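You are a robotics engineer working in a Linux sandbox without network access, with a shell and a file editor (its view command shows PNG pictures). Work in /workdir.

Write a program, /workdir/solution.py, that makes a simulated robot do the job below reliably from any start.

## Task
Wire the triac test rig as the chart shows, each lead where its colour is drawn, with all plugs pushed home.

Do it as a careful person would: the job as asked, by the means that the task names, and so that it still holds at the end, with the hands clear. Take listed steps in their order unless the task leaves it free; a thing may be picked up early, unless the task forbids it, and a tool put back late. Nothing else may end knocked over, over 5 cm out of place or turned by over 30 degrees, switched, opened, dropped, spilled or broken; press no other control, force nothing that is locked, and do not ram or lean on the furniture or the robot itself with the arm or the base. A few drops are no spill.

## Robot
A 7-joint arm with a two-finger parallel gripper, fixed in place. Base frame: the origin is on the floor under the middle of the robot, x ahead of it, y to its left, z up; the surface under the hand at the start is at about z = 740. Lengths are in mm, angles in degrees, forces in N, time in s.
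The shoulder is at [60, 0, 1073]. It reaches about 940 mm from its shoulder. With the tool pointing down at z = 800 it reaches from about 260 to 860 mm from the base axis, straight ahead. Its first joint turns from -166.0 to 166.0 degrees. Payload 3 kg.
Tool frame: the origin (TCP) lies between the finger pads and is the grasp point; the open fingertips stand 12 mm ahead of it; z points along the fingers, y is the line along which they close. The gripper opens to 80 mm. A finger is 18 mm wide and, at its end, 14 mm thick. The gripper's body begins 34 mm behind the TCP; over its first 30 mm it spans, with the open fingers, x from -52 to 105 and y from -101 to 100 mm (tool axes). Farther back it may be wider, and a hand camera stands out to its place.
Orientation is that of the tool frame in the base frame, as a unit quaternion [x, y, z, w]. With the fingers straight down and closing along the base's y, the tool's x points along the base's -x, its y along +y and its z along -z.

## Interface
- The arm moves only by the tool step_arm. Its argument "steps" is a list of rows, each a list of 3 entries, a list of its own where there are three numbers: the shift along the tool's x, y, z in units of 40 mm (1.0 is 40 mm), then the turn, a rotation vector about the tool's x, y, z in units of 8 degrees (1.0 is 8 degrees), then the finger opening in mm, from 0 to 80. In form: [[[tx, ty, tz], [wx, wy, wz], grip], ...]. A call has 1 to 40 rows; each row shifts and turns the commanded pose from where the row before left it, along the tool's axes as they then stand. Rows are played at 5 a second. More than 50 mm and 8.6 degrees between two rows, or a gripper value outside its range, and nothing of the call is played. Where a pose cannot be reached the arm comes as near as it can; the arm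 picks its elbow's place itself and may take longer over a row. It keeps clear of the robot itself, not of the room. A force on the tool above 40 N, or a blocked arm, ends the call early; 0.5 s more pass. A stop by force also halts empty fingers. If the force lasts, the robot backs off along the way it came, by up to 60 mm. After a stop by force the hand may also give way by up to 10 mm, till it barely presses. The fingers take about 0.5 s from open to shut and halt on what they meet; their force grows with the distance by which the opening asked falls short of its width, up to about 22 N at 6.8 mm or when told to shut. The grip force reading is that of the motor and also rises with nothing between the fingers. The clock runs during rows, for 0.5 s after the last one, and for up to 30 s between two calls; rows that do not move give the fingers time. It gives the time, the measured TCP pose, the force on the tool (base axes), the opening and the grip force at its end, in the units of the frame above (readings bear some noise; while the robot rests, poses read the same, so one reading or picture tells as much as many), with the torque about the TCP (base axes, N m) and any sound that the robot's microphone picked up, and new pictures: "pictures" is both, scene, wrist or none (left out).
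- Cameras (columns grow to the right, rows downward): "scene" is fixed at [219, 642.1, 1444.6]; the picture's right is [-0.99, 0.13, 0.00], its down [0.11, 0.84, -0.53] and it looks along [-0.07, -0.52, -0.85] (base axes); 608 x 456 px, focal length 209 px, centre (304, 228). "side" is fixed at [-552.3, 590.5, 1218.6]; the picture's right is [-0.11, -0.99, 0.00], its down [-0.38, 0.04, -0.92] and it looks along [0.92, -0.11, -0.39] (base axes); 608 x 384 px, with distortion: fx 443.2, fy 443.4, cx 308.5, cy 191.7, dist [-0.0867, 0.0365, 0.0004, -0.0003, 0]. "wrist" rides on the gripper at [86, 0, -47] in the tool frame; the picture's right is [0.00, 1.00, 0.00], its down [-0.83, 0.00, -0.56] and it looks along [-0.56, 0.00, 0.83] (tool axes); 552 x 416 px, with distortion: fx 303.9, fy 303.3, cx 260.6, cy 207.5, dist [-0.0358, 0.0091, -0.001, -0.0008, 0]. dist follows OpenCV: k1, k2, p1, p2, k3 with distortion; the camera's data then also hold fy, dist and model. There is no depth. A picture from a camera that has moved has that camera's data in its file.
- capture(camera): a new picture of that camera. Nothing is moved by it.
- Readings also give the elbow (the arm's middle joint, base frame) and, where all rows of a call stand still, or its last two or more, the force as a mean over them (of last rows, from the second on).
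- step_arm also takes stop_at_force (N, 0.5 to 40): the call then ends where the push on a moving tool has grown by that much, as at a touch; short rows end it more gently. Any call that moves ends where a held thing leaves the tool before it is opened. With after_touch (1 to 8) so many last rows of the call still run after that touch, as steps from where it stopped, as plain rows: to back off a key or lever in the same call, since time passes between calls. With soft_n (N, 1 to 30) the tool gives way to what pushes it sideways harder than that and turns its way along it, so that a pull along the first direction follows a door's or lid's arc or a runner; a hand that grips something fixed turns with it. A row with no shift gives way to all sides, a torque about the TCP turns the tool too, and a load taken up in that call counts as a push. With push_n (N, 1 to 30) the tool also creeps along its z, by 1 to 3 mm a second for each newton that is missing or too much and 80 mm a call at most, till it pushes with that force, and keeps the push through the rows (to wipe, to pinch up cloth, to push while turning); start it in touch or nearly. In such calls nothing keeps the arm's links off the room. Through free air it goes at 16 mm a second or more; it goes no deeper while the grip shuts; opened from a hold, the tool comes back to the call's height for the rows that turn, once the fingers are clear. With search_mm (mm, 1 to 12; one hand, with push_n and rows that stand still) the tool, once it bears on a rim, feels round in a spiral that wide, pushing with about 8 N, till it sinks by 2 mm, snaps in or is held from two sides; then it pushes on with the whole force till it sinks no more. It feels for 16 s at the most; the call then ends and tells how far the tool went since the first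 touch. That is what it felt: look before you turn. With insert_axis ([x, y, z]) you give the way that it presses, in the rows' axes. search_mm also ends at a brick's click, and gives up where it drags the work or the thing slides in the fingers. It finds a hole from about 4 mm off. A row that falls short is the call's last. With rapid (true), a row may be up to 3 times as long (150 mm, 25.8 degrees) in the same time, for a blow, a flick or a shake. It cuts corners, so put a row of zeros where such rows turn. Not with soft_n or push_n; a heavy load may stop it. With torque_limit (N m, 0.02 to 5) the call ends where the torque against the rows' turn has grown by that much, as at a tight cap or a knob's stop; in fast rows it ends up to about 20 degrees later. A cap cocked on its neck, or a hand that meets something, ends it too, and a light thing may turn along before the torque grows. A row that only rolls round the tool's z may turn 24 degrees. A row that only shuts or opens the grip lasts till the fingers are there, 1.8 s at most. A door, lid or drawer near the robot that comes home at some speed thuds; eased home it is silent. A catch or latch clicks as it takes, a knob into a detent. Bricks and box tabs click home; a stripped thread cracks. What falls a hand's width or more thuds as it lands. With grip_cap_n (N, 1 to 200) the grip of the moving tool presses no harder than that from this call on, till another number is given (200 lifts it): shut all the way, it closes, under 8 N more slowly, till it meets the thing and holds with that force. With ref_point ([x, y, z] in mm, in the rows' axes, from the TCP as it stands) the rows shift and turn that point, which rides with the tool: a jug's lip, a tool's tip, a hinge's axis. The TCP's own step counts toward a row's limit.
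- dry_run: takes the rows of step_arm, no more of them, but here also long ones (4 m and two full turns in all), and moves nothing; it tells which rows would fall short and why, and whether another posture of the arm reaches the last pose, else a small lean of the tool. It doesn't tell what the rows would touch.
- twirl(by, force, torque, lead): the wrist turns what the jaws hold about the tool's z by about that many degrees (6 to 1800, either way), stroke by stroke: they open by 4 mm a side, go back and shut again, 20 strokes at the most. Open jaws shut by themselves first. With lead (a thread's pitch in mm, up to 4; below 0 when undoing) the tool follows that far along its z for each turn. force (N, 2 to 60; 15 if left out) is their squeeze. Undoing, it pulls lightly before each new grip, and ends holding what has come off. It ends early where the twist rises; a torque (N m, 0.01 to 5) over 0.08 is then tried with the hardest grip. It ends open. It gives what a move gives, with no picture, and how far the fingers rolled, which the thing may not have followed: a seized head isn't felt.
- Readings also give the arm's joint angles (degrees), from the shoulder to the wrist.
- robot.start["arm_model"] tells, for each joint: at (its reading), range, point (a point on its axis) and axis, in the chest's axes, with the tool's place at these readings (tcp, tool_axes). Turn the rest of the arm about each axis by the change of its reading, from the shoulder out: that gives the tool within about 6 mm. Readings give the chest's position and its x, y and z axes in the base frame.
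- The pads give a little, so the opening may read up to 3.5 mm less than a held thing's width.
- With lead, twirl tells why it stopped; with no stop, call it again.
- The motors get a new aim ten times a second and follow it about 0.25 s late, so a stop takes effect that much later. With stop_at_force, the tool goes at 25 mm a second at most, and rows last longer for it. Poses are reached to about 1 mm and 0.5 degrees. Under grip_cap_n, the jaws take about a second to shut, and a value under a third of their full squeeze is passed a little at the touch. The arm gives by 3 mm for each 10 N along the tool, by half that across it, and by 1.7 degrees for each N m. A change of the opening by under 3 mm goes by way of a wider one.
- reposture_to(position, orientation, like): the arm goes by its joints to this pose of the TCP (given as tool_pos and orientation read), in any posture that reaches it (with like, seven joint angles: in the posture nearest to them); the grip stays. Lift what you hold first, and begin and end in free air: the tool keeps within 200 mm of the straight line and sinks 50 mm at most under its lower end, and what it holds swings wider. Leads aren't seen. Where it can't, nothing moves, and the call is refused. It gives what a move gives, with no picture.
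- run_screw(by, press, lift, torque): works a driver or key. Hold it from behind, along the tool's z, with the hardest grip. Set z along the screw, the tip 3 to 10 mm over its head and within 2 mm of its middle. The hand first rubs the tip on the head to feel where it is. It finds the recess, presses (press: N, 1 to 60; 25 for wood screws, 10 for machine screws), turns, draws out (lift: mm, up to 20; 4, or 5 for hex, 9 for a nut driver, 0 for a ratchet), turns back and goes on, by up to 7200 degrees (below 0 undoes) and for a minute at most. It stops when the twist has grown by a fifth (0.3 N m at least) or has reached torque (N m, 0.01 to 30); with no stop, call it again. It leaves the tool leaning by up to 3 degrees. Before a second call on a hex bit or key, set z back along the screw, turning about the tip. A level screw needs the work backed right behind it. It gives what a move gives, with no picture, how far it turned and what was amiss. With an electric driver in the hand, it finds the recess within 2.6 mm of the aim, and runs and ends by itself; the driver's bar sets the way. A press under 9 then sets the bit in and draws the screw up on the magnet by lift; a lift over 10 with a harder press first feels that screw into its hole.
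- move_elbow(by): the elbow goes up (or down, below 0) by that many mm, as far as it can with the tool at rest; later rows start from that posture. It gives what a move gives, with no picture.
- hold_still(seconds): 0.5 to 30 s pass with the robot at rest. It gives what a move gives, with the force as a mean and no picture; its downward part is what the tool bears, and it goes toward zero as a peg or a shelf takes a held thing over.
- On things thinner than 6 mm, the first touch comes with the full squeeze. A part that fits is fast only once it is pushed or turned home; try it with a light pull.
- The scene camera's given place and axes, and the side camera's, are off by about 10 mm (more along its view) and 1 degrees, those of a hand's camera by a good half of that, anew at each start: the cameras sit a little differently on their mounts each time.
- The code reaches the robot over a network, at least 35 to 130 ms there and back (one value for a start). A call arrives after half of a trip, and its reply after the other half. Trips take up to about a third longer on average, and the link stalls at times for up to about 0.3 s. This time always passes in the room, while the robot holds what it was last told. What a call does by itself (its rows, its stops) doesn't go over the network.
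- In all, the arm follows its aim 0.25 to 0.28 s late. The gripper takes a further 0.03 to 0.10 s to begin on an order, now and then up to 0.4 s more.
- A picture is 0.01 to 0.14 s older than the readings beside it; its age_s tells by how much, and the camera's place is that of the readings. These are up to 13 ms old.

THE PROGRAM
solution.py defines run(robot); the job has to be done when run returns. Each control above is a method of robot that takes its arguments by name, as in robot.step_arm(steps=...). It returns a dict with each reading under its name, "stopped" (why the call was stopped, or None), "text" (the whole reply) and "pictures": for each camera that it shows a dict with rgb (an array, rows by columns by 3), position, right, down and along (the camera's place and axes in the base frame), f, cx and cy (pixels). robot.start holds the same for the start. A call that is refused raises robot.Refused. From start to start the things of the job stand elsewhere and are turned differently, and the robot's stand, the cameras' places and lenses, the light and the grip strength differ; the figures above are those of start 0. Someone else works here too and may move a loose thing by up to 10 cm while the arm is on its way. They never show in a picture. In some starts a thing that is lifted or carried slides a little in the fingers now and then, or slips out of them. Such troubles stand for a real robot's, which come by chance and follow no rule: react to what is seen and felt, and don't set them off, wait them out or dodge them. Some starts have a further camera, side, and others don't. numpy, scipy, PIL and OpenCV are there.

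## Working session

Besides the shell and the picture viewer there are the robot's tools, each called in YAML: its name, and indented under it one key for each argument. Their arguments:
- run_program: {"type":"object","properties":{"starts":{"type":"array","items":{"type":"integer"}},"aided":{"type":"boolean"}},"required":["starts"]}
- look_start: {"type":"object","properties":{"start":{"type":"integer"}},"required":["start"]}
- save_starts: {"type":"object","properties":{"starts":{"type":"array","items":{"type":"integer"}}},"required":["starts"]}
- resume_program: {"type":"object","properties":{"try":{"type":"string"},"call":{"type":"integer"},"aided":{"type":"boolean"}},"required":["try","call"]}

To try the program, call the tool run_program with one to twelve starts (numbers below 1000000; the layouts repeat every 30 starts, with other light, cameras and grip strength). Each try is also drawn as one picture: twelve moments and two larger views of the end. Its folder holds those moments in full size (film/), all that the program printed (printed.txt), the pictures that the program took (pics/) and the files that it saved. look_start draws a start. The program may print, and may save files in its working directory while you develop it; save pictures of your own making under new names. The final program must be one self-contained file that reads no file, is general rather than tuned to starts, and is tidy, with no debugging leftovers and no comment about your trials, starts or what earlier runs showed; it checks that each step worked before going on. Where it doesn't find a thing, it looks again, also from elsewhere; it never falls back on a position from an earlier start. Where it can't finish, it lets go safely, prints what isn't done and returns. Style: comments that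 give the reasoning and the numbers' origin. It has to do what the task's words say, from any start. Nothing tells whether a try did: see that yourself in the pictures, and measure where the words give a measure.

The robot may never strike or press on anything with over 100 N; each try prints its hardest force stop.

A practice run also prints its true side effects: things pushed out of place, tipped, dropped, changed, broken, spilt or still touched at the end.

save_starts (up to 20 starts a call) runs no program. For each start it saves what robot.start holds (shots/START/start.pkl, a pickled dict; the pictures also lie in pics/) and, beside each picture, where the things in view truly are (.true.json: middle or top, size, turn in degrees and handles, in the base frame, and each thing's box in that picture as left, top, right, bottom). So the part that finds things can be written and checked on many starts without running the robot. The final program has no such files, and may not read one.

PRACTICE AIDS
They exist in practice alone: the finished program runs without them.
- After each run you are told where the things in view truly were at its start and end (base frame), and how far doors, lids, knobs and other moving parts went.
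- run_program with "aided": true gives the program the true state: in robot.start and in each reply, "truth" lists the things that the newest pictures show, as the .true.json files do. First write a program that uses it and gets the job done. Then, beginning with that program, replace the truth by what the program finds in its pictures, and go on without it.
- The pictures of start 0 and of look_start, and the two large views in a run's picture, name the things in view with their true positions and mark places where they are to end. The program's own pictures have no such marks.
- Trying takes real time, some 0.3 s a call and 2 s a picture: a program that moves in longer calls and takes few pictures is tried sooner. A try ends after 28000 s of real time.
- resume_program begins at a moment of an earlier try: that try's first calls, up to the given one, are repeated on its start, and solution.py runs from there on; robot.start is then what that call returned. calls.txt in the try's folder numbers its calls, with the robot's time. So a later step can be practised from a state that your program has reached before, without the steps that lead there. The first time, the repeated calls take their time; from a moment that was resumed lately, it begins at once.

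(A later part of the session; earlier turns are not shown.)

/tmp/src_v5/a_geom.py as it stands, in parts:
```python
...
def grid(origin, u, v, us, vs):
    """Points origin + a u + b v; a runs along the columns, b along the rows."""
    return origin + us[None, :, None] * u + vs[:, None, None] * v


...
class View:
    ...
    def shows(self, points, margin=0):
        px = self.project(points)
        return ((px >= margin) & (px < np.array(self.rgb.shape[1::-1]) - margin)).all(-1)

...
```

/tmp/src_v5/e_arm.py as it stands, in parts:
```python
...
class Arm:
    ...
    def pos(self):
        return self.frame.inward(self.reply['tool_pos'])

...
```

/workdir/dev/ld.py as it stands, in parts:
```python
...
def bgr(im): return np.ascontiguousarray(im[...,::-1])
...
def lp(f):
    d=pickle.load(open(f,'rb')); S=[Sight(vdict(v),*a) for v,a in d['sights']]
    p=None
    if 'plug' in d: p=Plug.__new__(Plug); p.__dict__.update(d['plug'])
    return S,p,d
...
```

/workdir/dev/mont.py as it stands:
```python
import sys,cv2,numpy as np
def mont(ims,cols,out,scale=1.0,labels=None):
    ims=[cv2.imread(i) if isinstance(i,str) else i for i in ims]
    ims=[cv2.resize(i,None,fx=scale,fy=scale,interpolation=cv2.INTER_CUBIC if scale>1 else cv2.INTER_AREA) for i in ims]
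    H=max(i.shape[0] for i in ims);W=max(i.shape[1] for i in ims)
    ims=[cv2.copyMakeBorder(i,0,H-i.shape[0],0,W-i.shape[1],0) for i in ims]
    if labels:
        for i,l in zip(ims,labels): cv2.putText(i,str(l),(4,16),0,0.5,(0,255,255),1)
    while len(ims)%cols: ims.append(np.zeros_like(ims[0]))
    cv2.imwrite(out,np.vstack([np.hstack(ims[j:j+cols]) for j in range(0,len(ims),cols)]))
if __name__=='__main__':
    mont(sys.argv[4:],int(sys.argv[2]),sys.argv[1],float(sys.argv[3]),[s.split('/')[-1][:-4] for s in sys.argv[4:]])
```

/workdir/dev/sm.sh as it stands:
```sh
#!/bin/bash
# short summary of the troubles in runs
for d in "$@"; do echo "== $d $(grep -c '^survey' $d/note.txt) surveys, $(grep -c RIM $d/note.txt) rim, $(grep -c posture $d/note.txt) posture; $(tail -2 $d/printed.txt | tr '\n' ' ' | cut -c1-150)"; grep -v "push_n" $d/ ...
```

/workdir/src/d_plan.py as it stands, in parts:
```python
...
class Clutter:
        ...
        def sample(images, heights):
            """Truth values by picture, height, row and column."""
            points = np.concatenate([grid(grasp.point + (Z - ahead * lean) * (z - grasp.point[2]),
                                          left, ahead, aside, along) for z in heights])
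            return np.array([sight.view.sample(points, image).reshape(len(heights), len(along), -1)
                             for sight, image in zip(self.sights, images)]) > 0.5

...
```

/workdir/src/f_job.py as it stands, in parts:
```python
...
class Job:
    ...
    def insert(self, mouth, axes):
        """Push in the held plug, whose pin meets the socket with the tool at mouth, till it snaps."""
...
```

run_program:
  starts: [146,143,141,148,142,137,149,132,138,147,120,121]

```text
start 146: the program ran to its end; ended at 762 s after 376 calls; force stops 0; side effects: none; picture: runs/020_start146/film.png
truly, at the start (base frame, mm): red lead middle [129.0, 521.0, 743.0]; red plug middle [132.0, 631.0, 746.0], turned -15.0 degrees; red plug middle [178.0, 616.0, 746.0], turned -16.0 degrees; yellow lead middle [310.0, 438.0, 743.0]; yellow plug middle [331.0, 544.0, 746.0], turned -24.0 degrees; yellow plug middle [375.0, 524.0, 746.0], turned -24.0 degrees; blue lead middle [23.0, 719.0, 743.0]; blue plug middle [118.0, 771.0, 746.0], turned -75.0 degrees; blue plug middle [131.0, 724.0, 746.0], turned -75.0 degrees; black lead middle [331.0, 339.0, 743.0]; black plug middle [358.0, 444.0, 746.0], turned -28.0 degrees; black plug middle [401.0, 422.0, 746.0], turned -27.0 degrees; white lead middle [158.0, 530.0, 744.0]; white plug middle [233.0, 607.0, 746.0], turned -57.0 degrees; white plug middle [260.0, 568.0, 746.0], turned -59.0 degrees; orange lead middle [443.0, 296.0, 743.0]
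truly, at the end (base frame, mm): red lead middle [146.0, 701.0, 754.0]; red plug middle [200.0, 790.0, 774.0], turned -45.0 degrees; red plug middle [247.0, 743.0, 774.0], turned -45.0 degrees; yellow lead middle [200.0, 696.0, 764.0]; yellow plug middle [322.0, 668.0, 774.0], turned -45.0 degrees; yellow plug middle [172.0, 818.0, 774.0], turned -45.0 degrees; blue lead middle [311.0, 547.0, 756.0]; blue plug middle [397.0, 593.0, 774.0], turned -45.0 degrees; blue plug middle [350.0, 640.0, 774.0], turned -45.0 degrees; black lead middle [288.0, 582.0, 763.0]; black plug middle [425.0, 565.0, 774.0], turned -45.0 degrees; black plug middle [275.0, 715.0, 774.0], turned 135.0 degrees; white lead middle [439.0, 414.0, 761.0]; white plug middle [556.0, 433.0, 774.0], turned 135.0 degrees; white plug middle [453.0, 537.0, 774.0], turned -45.0 degrees; orange lead middle [440.0, 409.0, 770.0]
Done: all twelve plugs were seen home in their sockets.
t 761.7

start 143: the program ran to its end; ended at 787 s after 410 calls; force stops 0; side effects: none; picture: runs/020_start143/film.png
truly, at the start (base frame, mm): red lead middle [140.0, 553.0, 743.0]; red plug middle [170.0, 656.0, 746.0], turned -28.0 degrees; red plug middle [213.0, 634.0, 746.0], turned -28.0 degrees; yellow lead middle [240.0, 473.0, 743.0]; yellow plug middle [320.0, 546.0, 746.0], turned -54.0 degrees; yellow plug middle [339.0, 510.0, 746.0], turned -61.0 degrees; blue lead middle [52.0, 714.0, 743.0]; blue plug middle [141.0, 776.0, 746.0], turned -68.0 degrees; blue plug middle [158.0, 731.0, 746.0], turned -68.0 degrees; black lead middle [296.0, 422.0, 743.0]; black plug middle [393.0, 463.0, 746.0], turned -77.0 degrees; black plug middle [406.0, 417.0, 746.0], turned -82.0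 degrees; white lead middle [188.0, 503.0, 745.0]; white plug middle [250.0, 593.0, 746.0], turned -43.0 degrees; white plug middle [278.0, 558.0, 746.0], turned -51.0 degrees; orange lead middle [519.0, 266.0, 743.0]
truly, at the end (base frame, mm): red lead middle [150.0, 695.0, 757.0]; red plug middle [200.0, 790.0, 774.0], turned -45.0 degrees; red plug middle [247.0, 743.0, 774.0], turned -45.0 degrees; yellow lead middle [186.0, 683.0, 762.0]; yellow plug middle [322.0, 668.0, 774.0], turned 134.0 degrees; yellow plug middle [172.0, 818.0, 774.0], turned -45.0 degrees; blue lead middle [300.0, 548.0, 767.0]; blue plug middle [397.0, 593.0, 774.0], turned -45.0 degrees; blue plug middle [350.0, 640.0, 774.0], turned 135.0 degrees; black lead middle [291.0, 582.0, 767.0]; black plug middle [425.0, 565.0, 774.0], turned -45.0 degrees; black plug middle [275.0, 715.0, 774.0], turned 132.0 degrees; white lead middle [439.0, 411.0, 783.0]; white plug middle [453.0, 537.0, 774.0], turned -45.0 degrees; white plug middle [556.0, 433.0, 774.0], turned -45.0 degrees; orange lead middle [439.0, 404.0, 781.0]
Done: all twelve plugs were seen home in their sockets.
t 787.4

start 141: the program ran to its end; ended at 801 s after 389 calls; force stops 0; side effects: none; picture: runs/020_start141/film.png
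truly, at the start (base frame, mm): red lead middle [136.0, 482.0, 743.0]; red plug middle [219.0, 552.0, 746.0], turned -63.0 degrees; red plug middle [241.0, 509.0, 746.0], turned -63.0 degrees; yellow lead middle [334.0, 413.0, 743.0]; yellow plug middle [394.0, 503.0, 746.0], turned -47.0 degrees; yellow plug middle [427.0, 468.0, 746.0], turned -47.0 degrees; blue lead middle [54.0, 605.0, 743.0]; blue plug middle [137.0, 673.0, 746.0], turned -64.0 degrees; blue plug middle [158.0, 630.0, 746.0], turned -64.0 degrees; black lead middle [393.0, 274.0, 743.0]; black plug middle [445.0, 369.0, 746.0], turned -41.0 degrees; black plug middle [481.0, 337.0, 746.0], turned -41.0 degrees; white lead middle [212.0, 545.0, 743.0]; white plug middle [300.0, 608.0, 746.0], turned -67.0 degrees; white plug middle [319.0, 564.0, 746.0], turned -67.0 degrees; orange lead middle [490.0, 268.0, 743.0]
truly, at the end (base frame, mm): red lead middle [224.0, 621.0, 756.0]; red plug middle [271.0, 719.0, 774.0], turned -45.0 degrees; red plug middle [317.0, 672.0, 774.0], turned -45.0 degrees; yellow lead middle [256.0, 610.0, 756.0]; yellow plug middle [242.0, 747.0, 774.0], turned -45.0 degrees; yellow plug middle [392.0, 597.0, 774.0], turned -45.0 degrees; blue lead middle [369.0, 475.0, 757.0]; blue plug middle [421.0, 569.0, 774.0], turned -45.0 degrees; blue plug middle [467.0, 523.0, 774.0], turned -45.0 degrees; black lead middle [364.0, 505.0, 758.0]; black plug middle [496.0, 494.0, 774.0], turned 135.0 degrees; black plug middle [346.0, 644.0, 774.0], turned 135.0 degrees; white lead middle [504.0, 347.0, 756.0]; white plug middle [524.0, 466.0, 774.0], turned -45.0 degrees; white plug middle [627.0, 363.0, 774.0], turned -45.0 degrees; orange lead middle [509.0, 340.0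, 768.0]
Done: all twelve plugs were seen home in their sockets.
t 800.5

start 148: the program ran to its end; ended at 669 s after 322 calls; force stops 0; side effects: none; picture: runs/020_start148/film.png
truly, at the start (base frame, mm): red lead middle [169.0, 507.0, 743.0]; red plug middle [199.0, 611.0, 746.0], turned -29.0 degrees; red plug middle [241.0, 588.0, 746.0], turned -29.0 degrees; yellow lead middle [318.0, 390.0, 743.0]; yellow plug middle [341.0, 495.0, 746.0], turned -25.0 degrees; yellow plug middle [385.0, 475.0, 746.0], turned -25.0 degrees; blue lead middle [133.0, 647.0, 743.0]; blue plug middle [211.0, 722.0, 746.0], turned -59.0 degrees; blue plug middle [235.0, 681.0, 746.0], turned -59.0 degrees; black lead middle [414.0, 362.0, 743.0]; black plug middle [465.0, 457.0, 746.0], turned -41.0 degrees; black plug middle [501.0, 425.0, 746.0], turned -41.0 degrees; white lead middle [258.0, 520.0, 743.0]; white plug middle [317.0, 610.0, 746.0], turned -46.0 degrees; white plug middle [351.0, 575.0, 746.0], turned -46.0 degrees; orange lead middle [389.0, 269.0, 744.0]
truly, at the end (base frame, mm): red lead middle [197.0, 659.0, 756.0]; red plug middle [282.0, 708.0, 774.0], turned -45.0 degrees; red plug middle [235.0, 754.0, 774.0], turned -45.0 degrees; yellow lead middle [222.0, 647.0, 761.0]; yellow plug middle [357.0, 633.0, 774.0], turned 135.0 degrees; yellow plug middle [207.0, 783.0, 774.0], turned -45.0 degrees; blue lead middle [332.0, 513.0, 755.0]; blue plug middle [385.0, 605.0, 774.0], turned -45.0 degrees; blue plug middle [432.0, 558.0, 774.0], turned -45.0 degrees; black lead middle [323.0, 541.0, 761.0]; black plug middle [310.0, 679.0, 774.0], turned -45.0 degrees; black plug middle [460.0, 530.0, 774.0], turned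 -45.0 degrees; white lead middle [471.0, 380.0, 762.0]; white plug middle [489.0, 501.0, 774.0], turned -45.0 degrees; white plug middle [592.0, 398.0, 774.0], turned -45.0 degrees; orange lead middle [467.0, 376.0, 760.0]
Done: all twelve plugs were seen home in their sockets.
t 669.1

start 142: the program ran to its end; ended at 911 s after 452 calls; force stops 0; side effects: none; picture: runs/020_start142/film.png
truly, at the start (base frame, mm): red lead middle [279.0, 471.0, 743.0]; red plug middle [280.0, 579.0, 746.0], turned -14.0 degrees; red plug middle [327.0, 568.0, 746.0], turned -13.0 degrees; yellow lead middle [423.0, 382.0, 743.0]; yellow plug middle [457.0, 484.0, 746.0], turned -31.0 degrees; yellow plug middle [498.0, 459.0, 746.0], turned -31.0 degrees; blue lead middle [224.0, 556.0, 743.0]; blue plug middle [228.0, 664.0, 746.0], turned -15.0 degrees; blue plug middle [274.0, 651.0, 746.0], turned -15.0 degrees; black lead middle [525.0, 319.0, 743.0]; black plug middle [558.0, 421.0, 746.0], turned -31.0 degrees; black plug middle [599.0, 397.0, 746.0], turned -31.0 degrees; white lead middle [350.0, 508.0, 744.0]; white plug middle [421.0, 590.0, 746.0], turned -54.0 degrees; white plug middle [449.0, 551.0, 746.0], turned -54.0 degrees; orange lead middle [585.0, 245.0, 743.0]
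truly, at the end (base frame, mm): red lead middle [292.0, 625.0, 766.0]; red plug middle [388.0, 672.0, 774.0], turned 135.0 degrees; red plug middle [342.0, 719.0, 774.0], turned -45.0 degrees; yellow lead middle [332.0, 613.0, 765.0]; yellow plug middle [463.0, 598.0, 774.0], turned 135.0 degrees; yellow plug middle [313.0, 747.0, 774.0], turned -45.0 degrees; blue lead middle [442.0, 473.0, 758.0]; blue plug middle [491.0, 569.0, 774.0], turned -45.0 degrees; blue plug middle [538.0, 523.0, 774.0], turned -45.0 degrees; black lead middle [434.0, 507.0, 761.0]; black plug middle [566.0, 494.0, 774.0], turned 135.0 degrees; black plug middle [417.0, 644.0, 774.0], turned -45.0 degrees; white lead middle [582.0, 345.0, 765.0]; white plug middle [698.0, 363.0, 774.0], turned 137.0 degrees; white plug middle [595.0, 466.0, 774.0], turned -45.0 degrees; orange lead middle [582.0, 340.0, 767.0]
Done: all twelve plugs were seen home in their sockets.
t 910.4

start 137: the program ran to its end; ended at 716 s after 359 calls; force stops 0; side effects: none; picture: runs/020_start137/film.png
truly, at the start (base frame, mm): red lead middle [192.0, 626.0, 743.0]; red plug middle [273.0, 699.0, 746.0], turned -59.0 degrees; red plug middle [294.0, 656.0, 746.0], turned -61.0 degrees; yellow lead middle [366.0, 467.0, 743.0]; yellow plug middle [427.0, 555.0, 746.0], turned -41.0 degrees; yellow plug middle [461.0, 521.0, 746.0], turned -50.0 degrees; blue lead middle [155.0, 649.0, 744.0]; blue plug middle [180.0, 752.0, 746.0], turned -24.0 degrees; blue plug middle [223.0, 735.0, 746.0], turned -31.0 degrees; black lead middle [452.0, 387.0, 743.0]; black plug middle [488.0, 489.0, 746.0], turned -33.0 degrees; black plug middle [528.0, 463.0, 746.0], turned -33.0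 degrees; white lead middle [305.0, 501.0, 744.0]; white plug middle [350.0, 604.0, 746.0], turned -36.0 degrees; white plug middle [384.0, 566.0, 746.0], turned -34.0 degrees; orange lead middle [540.0, 260.0, 743.0]
truly, at the end (base frame, mm): red lead middle [238.0, 691.0, 764.0]; red plug middle [317.0, 743.0, 774.0], turned -45.0 degrees; red plug middle [271.0, 790.0, 774.0], turned 135.0 degrees; yellow lead middle [259.0, 681.0, 759.0]; yellow plug middle [392.0, 668.0, 774.0], turned -91.0 degrees; yellow plug middle [243.0, 818.0, 774.0], turned -45.0 degrees; blue lead middle [369.0, 548.0, 755.0]; blue plug middle [421.0, 640.0, 774.0], turned -45.0 degrees; blue plug middle [467.0, 593.0, 774.0], turned -45.0 degrees; black lead middle [359.0, 576.0, 760.0]; black plug middle [346.0, 715.0, 774.0], turned -45.0 degrees; black plug middle [496.0, 565.0, 774.0], turned -45.0 degrees; white lead middle [505.0, 417.0, 756.0]; white plug middle [524.0, 537.0, 774.0], turned -45.0 degrees; white plug middle [627.0, 433.0, 774.0], turned -45.0 degrees; orange lead middle [506.0, 409.0, 757.0]
Done: all twelve plugs were seen home in their sockets.
t 716.2

start 149: the program ran to its end; ended at 776 s after 377 calls; force stops 0; side effects: none; picture: runs/020_start149/film.png
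truly, at the start (base frame, mm): red lead middle [112.0, 600.0, 743.0]; red plug middle [192.0, 673.0, 746.0], turned -61.0 degrees; red plug middle [216.0, 631.0, 746.0], turned -61.0 degrees; yellow lead middle [257.0, 402.0, 744.0]; yellow plug middle [296.0, 503.0, 746.0], turned -33.0 degrees; yellow plug middle [334.0, 476.0, 746.0], turned -35.0 degrees; blue lead middle [25.0, 559.0, 744.0]; blue plug middle [43.0, 666.0, 746.0], turned -24.0 degrees; blue plug middle [88.0, 646.0, 746.0], turned -21.0 degrees; black lead middle [302.0, 356.0, 744.0]; black plug middle [363.0, 440.0, 746.0], turned -50.0 degrees; black plug middle [399.0, 409.0, 746.0], turned -47.0 degrees; white lead middle [144.0, 437.0, 743.0]; white plug middle [199.0, 530.0, 746.0], turned -43.0 degrees; white plug middle [234.0, 497.0, 746.0], turned -43.0 degrees; orange lead middle [422.0, 251.0, 743.0]
truly, at the end (base frame, mm): red lead middle [129.0, 658.0, 755.0]; red plug middle [211.0, 708.0, 774.0], turned -45.0 degrees; red plug middle [164.0, 754.0, 774.0], turned -45.0 degrees; yellow lead middle [147.0, 647.0, 759.0]; yellow plug middle [136.0, 783.0, 774.0], turned -45.0 degrees; yellow plug middle [286.0, 633.0, 774.0], turned -45.0 degrees; blue lead middle [260.0, 520.0, 790.0]; blue plug middle [361.0, 558.0, 774.0], turned -45.0 degrees; blue plug middle [315.0, 605.0, 774.0], turned 135.0 degrees; black lead middle [252.0, 543.0, 757.0]; black plug middle [240.0, 679.0, 774.0], turned -45.0 degrees; black plug middle [390.0, 530.0, 774.0], turned -45.0 degrees; white lead middle [398.0, 381.0, 756.0]; white plug middle [418.0, 501.0, 774.0], turned -45.0 degrees; white plug middle [521.0, 398.0, 774.0], turned -45.0 degrees; orange lead middle [400.0, 377.0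, 768.0]
Done: all twelve plugs were seen home in their sockets.
t 775.9

start 132: the program ran to its end; ended at 753 s after 381 calls; force stops 0; side effects: none; picture: runs/020_start132/film.png
truly, at the start (base frame, mm): red lead middle [182.0, 397.0, 743.0]; red plug middle [207.0, 502.0, 746.0], turned -27.0 degrees; red plug middle [250.0, 480.0, 746.0], turned -27.0 degrees; yellow lead middle [336.0, 278.0, 743.0]; yellow plug middle [386.0, 374.0, 746.0], turned -40.0 degrees; yellow plug middle [423.0, 343.0, 746.0], turned -40.0 degrees; blue lead middle [68.0, 539.0, 743.0]; blue plug middle [159.0, 598.0, 746.0], turned -70.0 degrees; blue plug middle [175.0, 553.0, 746.0], turned -70.0 degrees; black lead middle [417.0, 215.0, 743.0]; black plug middle [464.0, 313.0, 746.0], turned -39.0 degrees; black plug middle [502.0, 283.0, 746.0], turned -39.0 degrees; white lead middle [298.0, 409.0, 743.0]; white plug middle [317.0, 516.0, 746.0], turned -23.0 degrees; white plug middle [361.0, 497.0, 746.0], turned -23.0 degrees; orange lead middle [513.0, 189.0, 743.0]
truly, at the end (base frame, mm): red lead middle [224.0, 550.0, 756.0]; red plug middle [271.0, 648.0, 774.0], turned -45.0 degrees; red plug middle [317.0, 602.0, 774.0], turned -45.0 degrees; yellow lead middle [258.0, 540.0, 765.0]; yellow plug middle [392.0, 527.0, 774.0], turned 135.0 degrees; yellow plug middle [242.0, 677.0, 774.0], turned -45.0 degrees; blue lead middle [375.0, 403.0, 768.0]; blue plug middle [467.0, 452.0, 774.0], turned -45.0 degrees; blue plug middle [421.0, 498.0, 774.0], turned 134.0 degrees; black lead middle [364.0, 437.0, 762.0]; black plug middle [496.0, 424.0, 774.0], turned 135.0 degrees; black plug middle [346.0, 573.0, 774.0], turned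 -45.0 degrees; white lead middle [514.0, 273.0, 765.0]; white plug middle [627.0, 292.0, 774.0], turned 141.0 degrees; white plug middle [523.0, 394.0, 774.0], turned -45.0 degrees; orange lead middle [503.0, 283.0, 756.0]
Done: all twelve plugs were seen home in their sockets.
t 752.4

start 138: the program ran to its end; ended at 700 s after 354 calls; force stops 0; side effects: none; picture: runs/020_start138/film.png
truly, at the start (base frame, mm): red lead middle [24.0, 460.0, 743.0]; red plug middle [68.0, 559.0, 746.0], turned -37.0 degrees; red plug middle [106.0, 530.0, 746.0], turned -37.0 degrees; yellow lead middle [226.0, 394.0, 743.0]; yellow plug middle [284.0, 485.0, 746.0], turned -45.0 degrees; yellow plug middle [318.0, 451.0, 746.0], turned -45.0 degrees; blue lead middle [47.0, 585.0, 743.0]; blue plug middle [112.0, 669.0, 746.0], turned -46.0 degrees; blue plug middle [145.0, 634.0, 746.0], turned -46.0 degrees; black lead middle [272.0, 287.0, 743.0]; black plug middle [314.0, 387.0, 746.0], turned -36.0 degrees; black plug middle [353.0, 359.0, 746.0], turned -36.0 degrees; white lead middle [159.0, 479.0, 743.0]; white plug middle [186.0, 583.0, 746.0], turned -27.0 degrees; white plug middle [228.0, 561.0, 746.0], turned -27.0 degrees; orange lead middle [351.0, 217.0, 743.0]
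truly, at the end (base frame, mm): red lead middle [90.0, 624.0, 756.0]; red plug middle [176.0, 672.0, 774.0], turned -45.0 degrees; red plug middle [129.0, 719.0, 774.0], turned -45.0 degrees; yellow lead middle [117.0, 609.0, 762.0]; yellow plug middle [251.0, 598.0, 774.0], turned 135.0 degrees; yellow plug middle [101.0, 747.0, 774.0], turned -45.0 degrees; blue lead middle [226.0, 479.0, 755.0]; blue plug middle [279.0, 569.0, 774.0], turned -45.0 degrees; blue plug middle [326.0, 523.0, 774.0], turned -45.0 degrees; black lead middle [219.0, 504.0, 761.0]; black plug middle [204.0, 643.0, 774.0], turned 137.0 degrees; black plug middle [354.0, 494.0, 774.0], turned -45.0 degrees; white lead middle [364.0, 346.0, 756.0]; white plug middle [383.0, 466.0, 774.0], turned -45.0 degrees; white plug middle [486.0, 363.0, 774.0], turned -45.0 degrees; orange lead middle [365.0, 339.0, 757.0]
Done: all twelve plugs were seen home in their sockets.
t 700.4

start 147: the program ran to its end; ended at 732 s after 376 calls; force stops 0; side effects: none; picture: runs/020_start147/film.png
truly, at the start (base frame, mm): red lead middle [171.0, 551.0, 744.0]; red plug middle [210.0, 653.0, 746.0], turned -35.0 degrees; red plug middle [246.0, 625.0, 746.0], turned -36.0 degrees; yellow lead middle [341.0, 436.0, 744.0]; yellow plug middle [377.0, 538.0, 746.0], turned -31.0 degrees; yellow plug middle [417.0, 514.0, 746.0], turned -34.0 degrees; blue lead middle [133.0, 702.0, 743.0]; blue plug middle [215.0, 772.0, 746.0], turned -63.0 degrees; blue plug middle [237.0, 729.0, 746.0], turned -63.0 degrees; black lead middle [392.0, 425.0, 743.0]; black plug middle [479.0, 488.0, 746.0], turned -66.0 degrees; black plug middle [497.0, 443.0, 746.0], turned -67.0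 degrees; white lead middle [225.0, 515.0, 744.0]; white plug middle [288.0, 602.0, 746.0], turned -46.0 degrees; white plug middle [321.0, 568.0, 746.0], turned -48.0 degrees; orange lead middle [525.0, 280.0, 743.0]
truly, at the end (base frame, mm): red lead middle [231.0, 696.0, 755.0]; red plug middle [317.0, 743.0, 774.0], turned -45.0 degrees; red plug middle [271.0, 790.0, 774.0], turned -45.0 degrees; yellow lead middle [260.0, 682.0, 761.0]; yellow plug middle [392.0, 668.0, 774.0], turned 135.0 degrees; yellow plug middle [242.0, 818.0, 774.0], turned -45.0 degrees; blue lead middle [370.0, 547.0, 767.0]; blue plug middle [467.0, 593.0, 774.0], turned -45.0 degrees; blue plug middle [421.0, 640.0, 774.0], turned 135.0 degrees; black lead middle [391.0, 628.0, 777.0]; black plug middle [496.0, 565.0, 774.0], turned -45.0 degrees; black plug middle [346.0, 715.0, 774.0], turned -45.0 degrees; white lead middle [503.0, 422.0, 764.0]; white plug middle [627.0, 433.0, 774.0], turned -45.0 degrees; white plug middle [524.0, 537.0, 774.0], turned 134.0 degrees; orange lead middle [516.0, 412.0, 756.0]
Done: all twelve plugs were seen home in their sockets.
t 731.4

start 120: the program ran to its end; ended at 799 s after 384 calls; force stops 0; side effects: none; picture: runs/020_start120/film.png
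truly, at the start (base frame, mm): red lead middle [111.0, 553.0, 744.0]; red plug middle [153.0, 654.0, 746.0], turned -33.0 degrees; red plug middle [190.0, 623.0, 746.0], turned -34.0 degrees; yellow lead middle [230.0, 419.0, 743.0]; yellow plug middle [300.0, 500.0, 746.0], turned -54.0 degrees; yellow plug middle [329.0, 461.0, 746.0], turned -54.0 degrees; blue lead middle [21.0, 655.0, 743.0]; blue plug middle [69.0, 751.0, 746.0], turned -40.0 degrees; blue plug middle [106.0, 721.0, 746.0], turned -40.0 degrees; black lead middle [340.0, 357.0, 744.0]; black plug middle [390.0, 451.0, 746.0], turned -41.0 degrees; black plug middle [427.0, 419.0, 746.0], turned -41.0 degrees; white lead middle [134.0, 528.0, 743.0]; white plug middle [231.0, 582.0, 746.0], turned -68.0 degrees; white plug middle [238.0, 531.0, 746.0], turned -72.0 degrees; orange lead middle [294.0, 276.0, 743.0]
truly, at the end (base frame, mm): red lead middle [110.0, 664.0, 756.0]; red plug middle [165.0, 755.0, 774.0], turned -45.0 degrees; red plug middle [211.0, 708.0, 774.0], turned -41.0 degrees; yellow lead middle [153.0, 648.0, 761.0]; yellow plug middle [286.0, 633.0, 774.0], turned 137.0 degrees; yellow plug middle [136.0, 783.0, 774.0], turned -45.0 degrees; blue lead middle [260.0, 517.0, 768.0]; blue plug middle [361.0, 558.0, 774.0], turned -45.0 degrees; blue plug middle [315.0, 605.0, 774.0], turned 134.0 degrees; black lead middle [254.0, 541.0, 755.0]; black plug middle [240.0, 679.0, 774.0], turned -45.0 degrees; black plug middle [389.0, 529.0, 774.0], turned -45.0 degrees; white lead middle [399.0, 382.0, 755.0]; white plug middle [418.0, 501.0, 774.0], turned -45.0 degrees; white plug middle [521.0, 398.0, 774.0], turned -45.0 degrees; orange lead middle [388.0, 401.0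, 771.0]
Done: all twelve plugs were seen home in their sockets.
t 799.3

start 121: the program ran to its end; ended at 812 s after 373 calls; force stops 0; side effects: none; picture: runs/020_start121/film.png
truly, at the start (base frame, mm): red lead middle [425.0, 319.0, 743.0]; red plug middle [528.0, 351.0, 746.0], turned -86.0 degrees; red plug middle [532.0, 303.0, 746.0], turned -86.0 degrees; yellow lead middle [506.0, 148.0, 743.0]; yellow plug middle [612.0, 173.0, 746.0], turned -92.0 degrees; yellow plug middle [611.0, 125.0, 746.0], turned -92.0 degrees; blue lead middle [474.0, 484.0, 743.0]; blue plug middle [573.0, 440.0, 746.0], turned -127.0 degrees; blue plug middle [543.0, 402.0, 746.0], turned -127.0 degrees; black lead middle [510.0, 20.0, 743.0]; black plug middle [613.0, 51.0, 746.0], turned -86.0 degrees; black plug middle [616.0, 3.0, 746.0], turned -86.0 degrees; white lead middle [406.0, 228.0, 743.0]; white plug middle [514.0, 231.0, 746.0], turned -101.0 degrees; white plug middle [504.0, 184.0, 746.0], turned -101.0 degrees; orange lead middle [536.0, -133.0, 743.0]
truly, at the end (base frame, mm): red lead middle [568.0, 369.0, 753.0]; red plug middle [650.0, 351.0, 774.0], turned -90.0 degrees; red plug middle [650.0, 417.0, 774.0], turned -90.0 degrees; yellow lead middle [562.0, 351.0, 756.0]; yellow plug middle [650.0, 457.0, 774.0], turned -90.0 degrees; yellow plug middle [650.0, 245.0, 774.0], turned -90.0 degrees; blue lead middle [545.0, 168.0, 773.0]; blue plug middle [650.0, 205.0, 774.0], turned -90.0 degrees; blue plug middle [650.0, 139.0, 774.0], turned -90.0 degrees; black lead middle [561.0, 204.0, 756.0]; black plug middle [649.0, 311.0, 774.0], turned -90.0 degrees; black plug middle [649.0, 99.0, 774.0], turned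 -90.0 degrees; white lead middle [552.0, -8.0, 757.0]; white plug middle [650.0, 59.0, 774.0], turned -90.0 degrees; white plug middle [650.0, -87.0, 774.0], turned -90.0 degrees; orange lead middle [558.0, -3.0, 758.0]
Done: all twelve plugs were seen home in their sockets.
t 811.9
```

```bash
cd /workdir && W=105 bash dev/sm.sh runs/020_* | grep -v "put down [^b]" | cut -c1-110 | sed 's/; Done.*sockets.//'; python - <<'E'
import sys; sys.path.insert(0,'dev')
from ld import *
ims=[];lab=[]
for r in sorted(glob.glob('runs/020_*')):
    S,_,d=lp(sorted(glob.glob(r+'/d*_check.pkl'))[-1])
    xs,ys=np.arange(-310.,310,0.8),np.arange(5.,-75,-0.8)
    g=grid(Z*34,X,Y,xs,ys); im=np.zeros(g.shape,np.uint8); best=np.full(g.shape[:2],1e9)
    for s in S:
        dd=np.where(s.view.shows(g),np.abs(g[...,0]-s.view.pos[0]),1e9); im[dd<best]=s.view.sample(g,bgr(s.view.rgb))[dd<best]; best=np.minimum(best,dd)
    ims.append(np.clip(im*1.4,0,255).astype(np.uint8)); lab.append(r[-3:])
mont(ims,2,'/tmp/m.png',1.0,lab)
E
```

```text
== runs/020_start120 8 surveys, 2 rim, 2 posture t 79
19: SECOND PUSH [-0. -6.7 -0.5]
69: grasp along -8 skew 0 tilt 0 open 18 w 12 lift 4.3 cost 2.0 MOVE
106: grasp None MOVE
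108: grasp None MOVE
110:DRAW OUT orange
== runs/020_start121 7 surveys, 3 rim, 4 posture t 81
100: grasp None MOVE
102:DRAW OUT orange
== runs/020_start132 8 surveys, 1 rim, 5 posture t 75
17: grasp along -4 skew 12 tilt 0 open 28 w 12 lift 4.3 cost 1.5 MOVE
119: grasp along -4 skew 0 tilt 0 open 24 w 12 lift 4.3 cost 0.0 MOVE
== runs/020_start137 8 surveys, 2 rim, 0 posture t 71
50: grasp along -4 skew 0 tilt 0 open 18 w 12 lift 4.3 cost 1.0 MOVE
55: PICK FAILED [0.5 0.5 7.2]
== runs/020_start138 6 surveys, 2 rim, 3 posture t 70
19: SECOND PUSH [-0.8 -5.3 -0.9]
114: push home yellow [-60. -16.6 34. ]
== runs/020_start141 8 surveys, 0 rim, 2 posture t 80
32: grasp along 4 skew 0 tilt 0 open 18 w 12 lift 4.3 cost 3.0 MOVE
70: grasp None MOVE
72: grasp None MOVE
74:DRAW OUT black
== runs/020_start142 10 surveys, 0 rim, 2 posture t 9
15: grasp along 0 skew 0 tilt 0 open 18 w 12 lift 4.3 cost 2.0 MOVE
40: grasp along 0 skew 0 tilt 0 open 24 w 12 lift 4.3 cost 1.0 MOVE
95: grasp None MOVE
97: grasp None MOVE
99:DRAW OUT white
116: grasp None MOVE
126: grasp None MOVE
128:REFIT white
130: t=722.0 [126.2 -55.5 41.8] F[ 0.4 0.6 -0.4] op 11.3 [] None ['heard: pop']
139: SECOND PUSH [ 0.2 -3.1 -0.8]
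== runs/020_start143 10 surveys, 0 rim, 2 posture t 7
83: grasp along -12 skew 36 tilt 0 open 40 w 12 lift 4.3 cost 6.5 MOVE
88: PICK FAILED [0. 0.4 0.4]
97: grasp along 4 skew 0 tilt 0 open 24 w 12 lift 4.3 cost 2.0 MOVE
122: grasp along 8 skew 24 tilt 0 open 33 w 12 lift 4.3 cost 6.0 MOVE
== runs/020_start146 8 surveys, 0 rim, 1 posture t 76
15: grasp along 4 skew 36 tilt 0 open 40 w 12 lift 4.3 cost 6.5 MOVE
37: SECOND PUSH [ 0.2 -3.9 -1.5]
94: grasp along 12 skew 36 tilt 0 open 40 w 12 lift 4.3 cost 8.5 MOVE
== runs/020_start147 7 surveys, 0 rim, 0 posture t 73
15: grasp along 4 skew 0 tilt 0 open 24 w 12 lift 4.3 cost 2.0 MOVE
115: push home yellow [-60. -16.5 34. ]
== runs/020_start148 6 surveys, 1 rim, 0 posture t 66
20: SECOND PUSH [ 0.5 -4.4 1.5]
== runs/020_start149 8 surveys, 2 rim, 1 posture t 77
13: SECOND PUSH [-1.3 -5. -1.8]
69: grasp None MOVE
107: grasp None MOVE
109: grasp along 4 skew 12 tilt 18 open 28 w 12 lift 4.3 cost 5.3 MOVE
```

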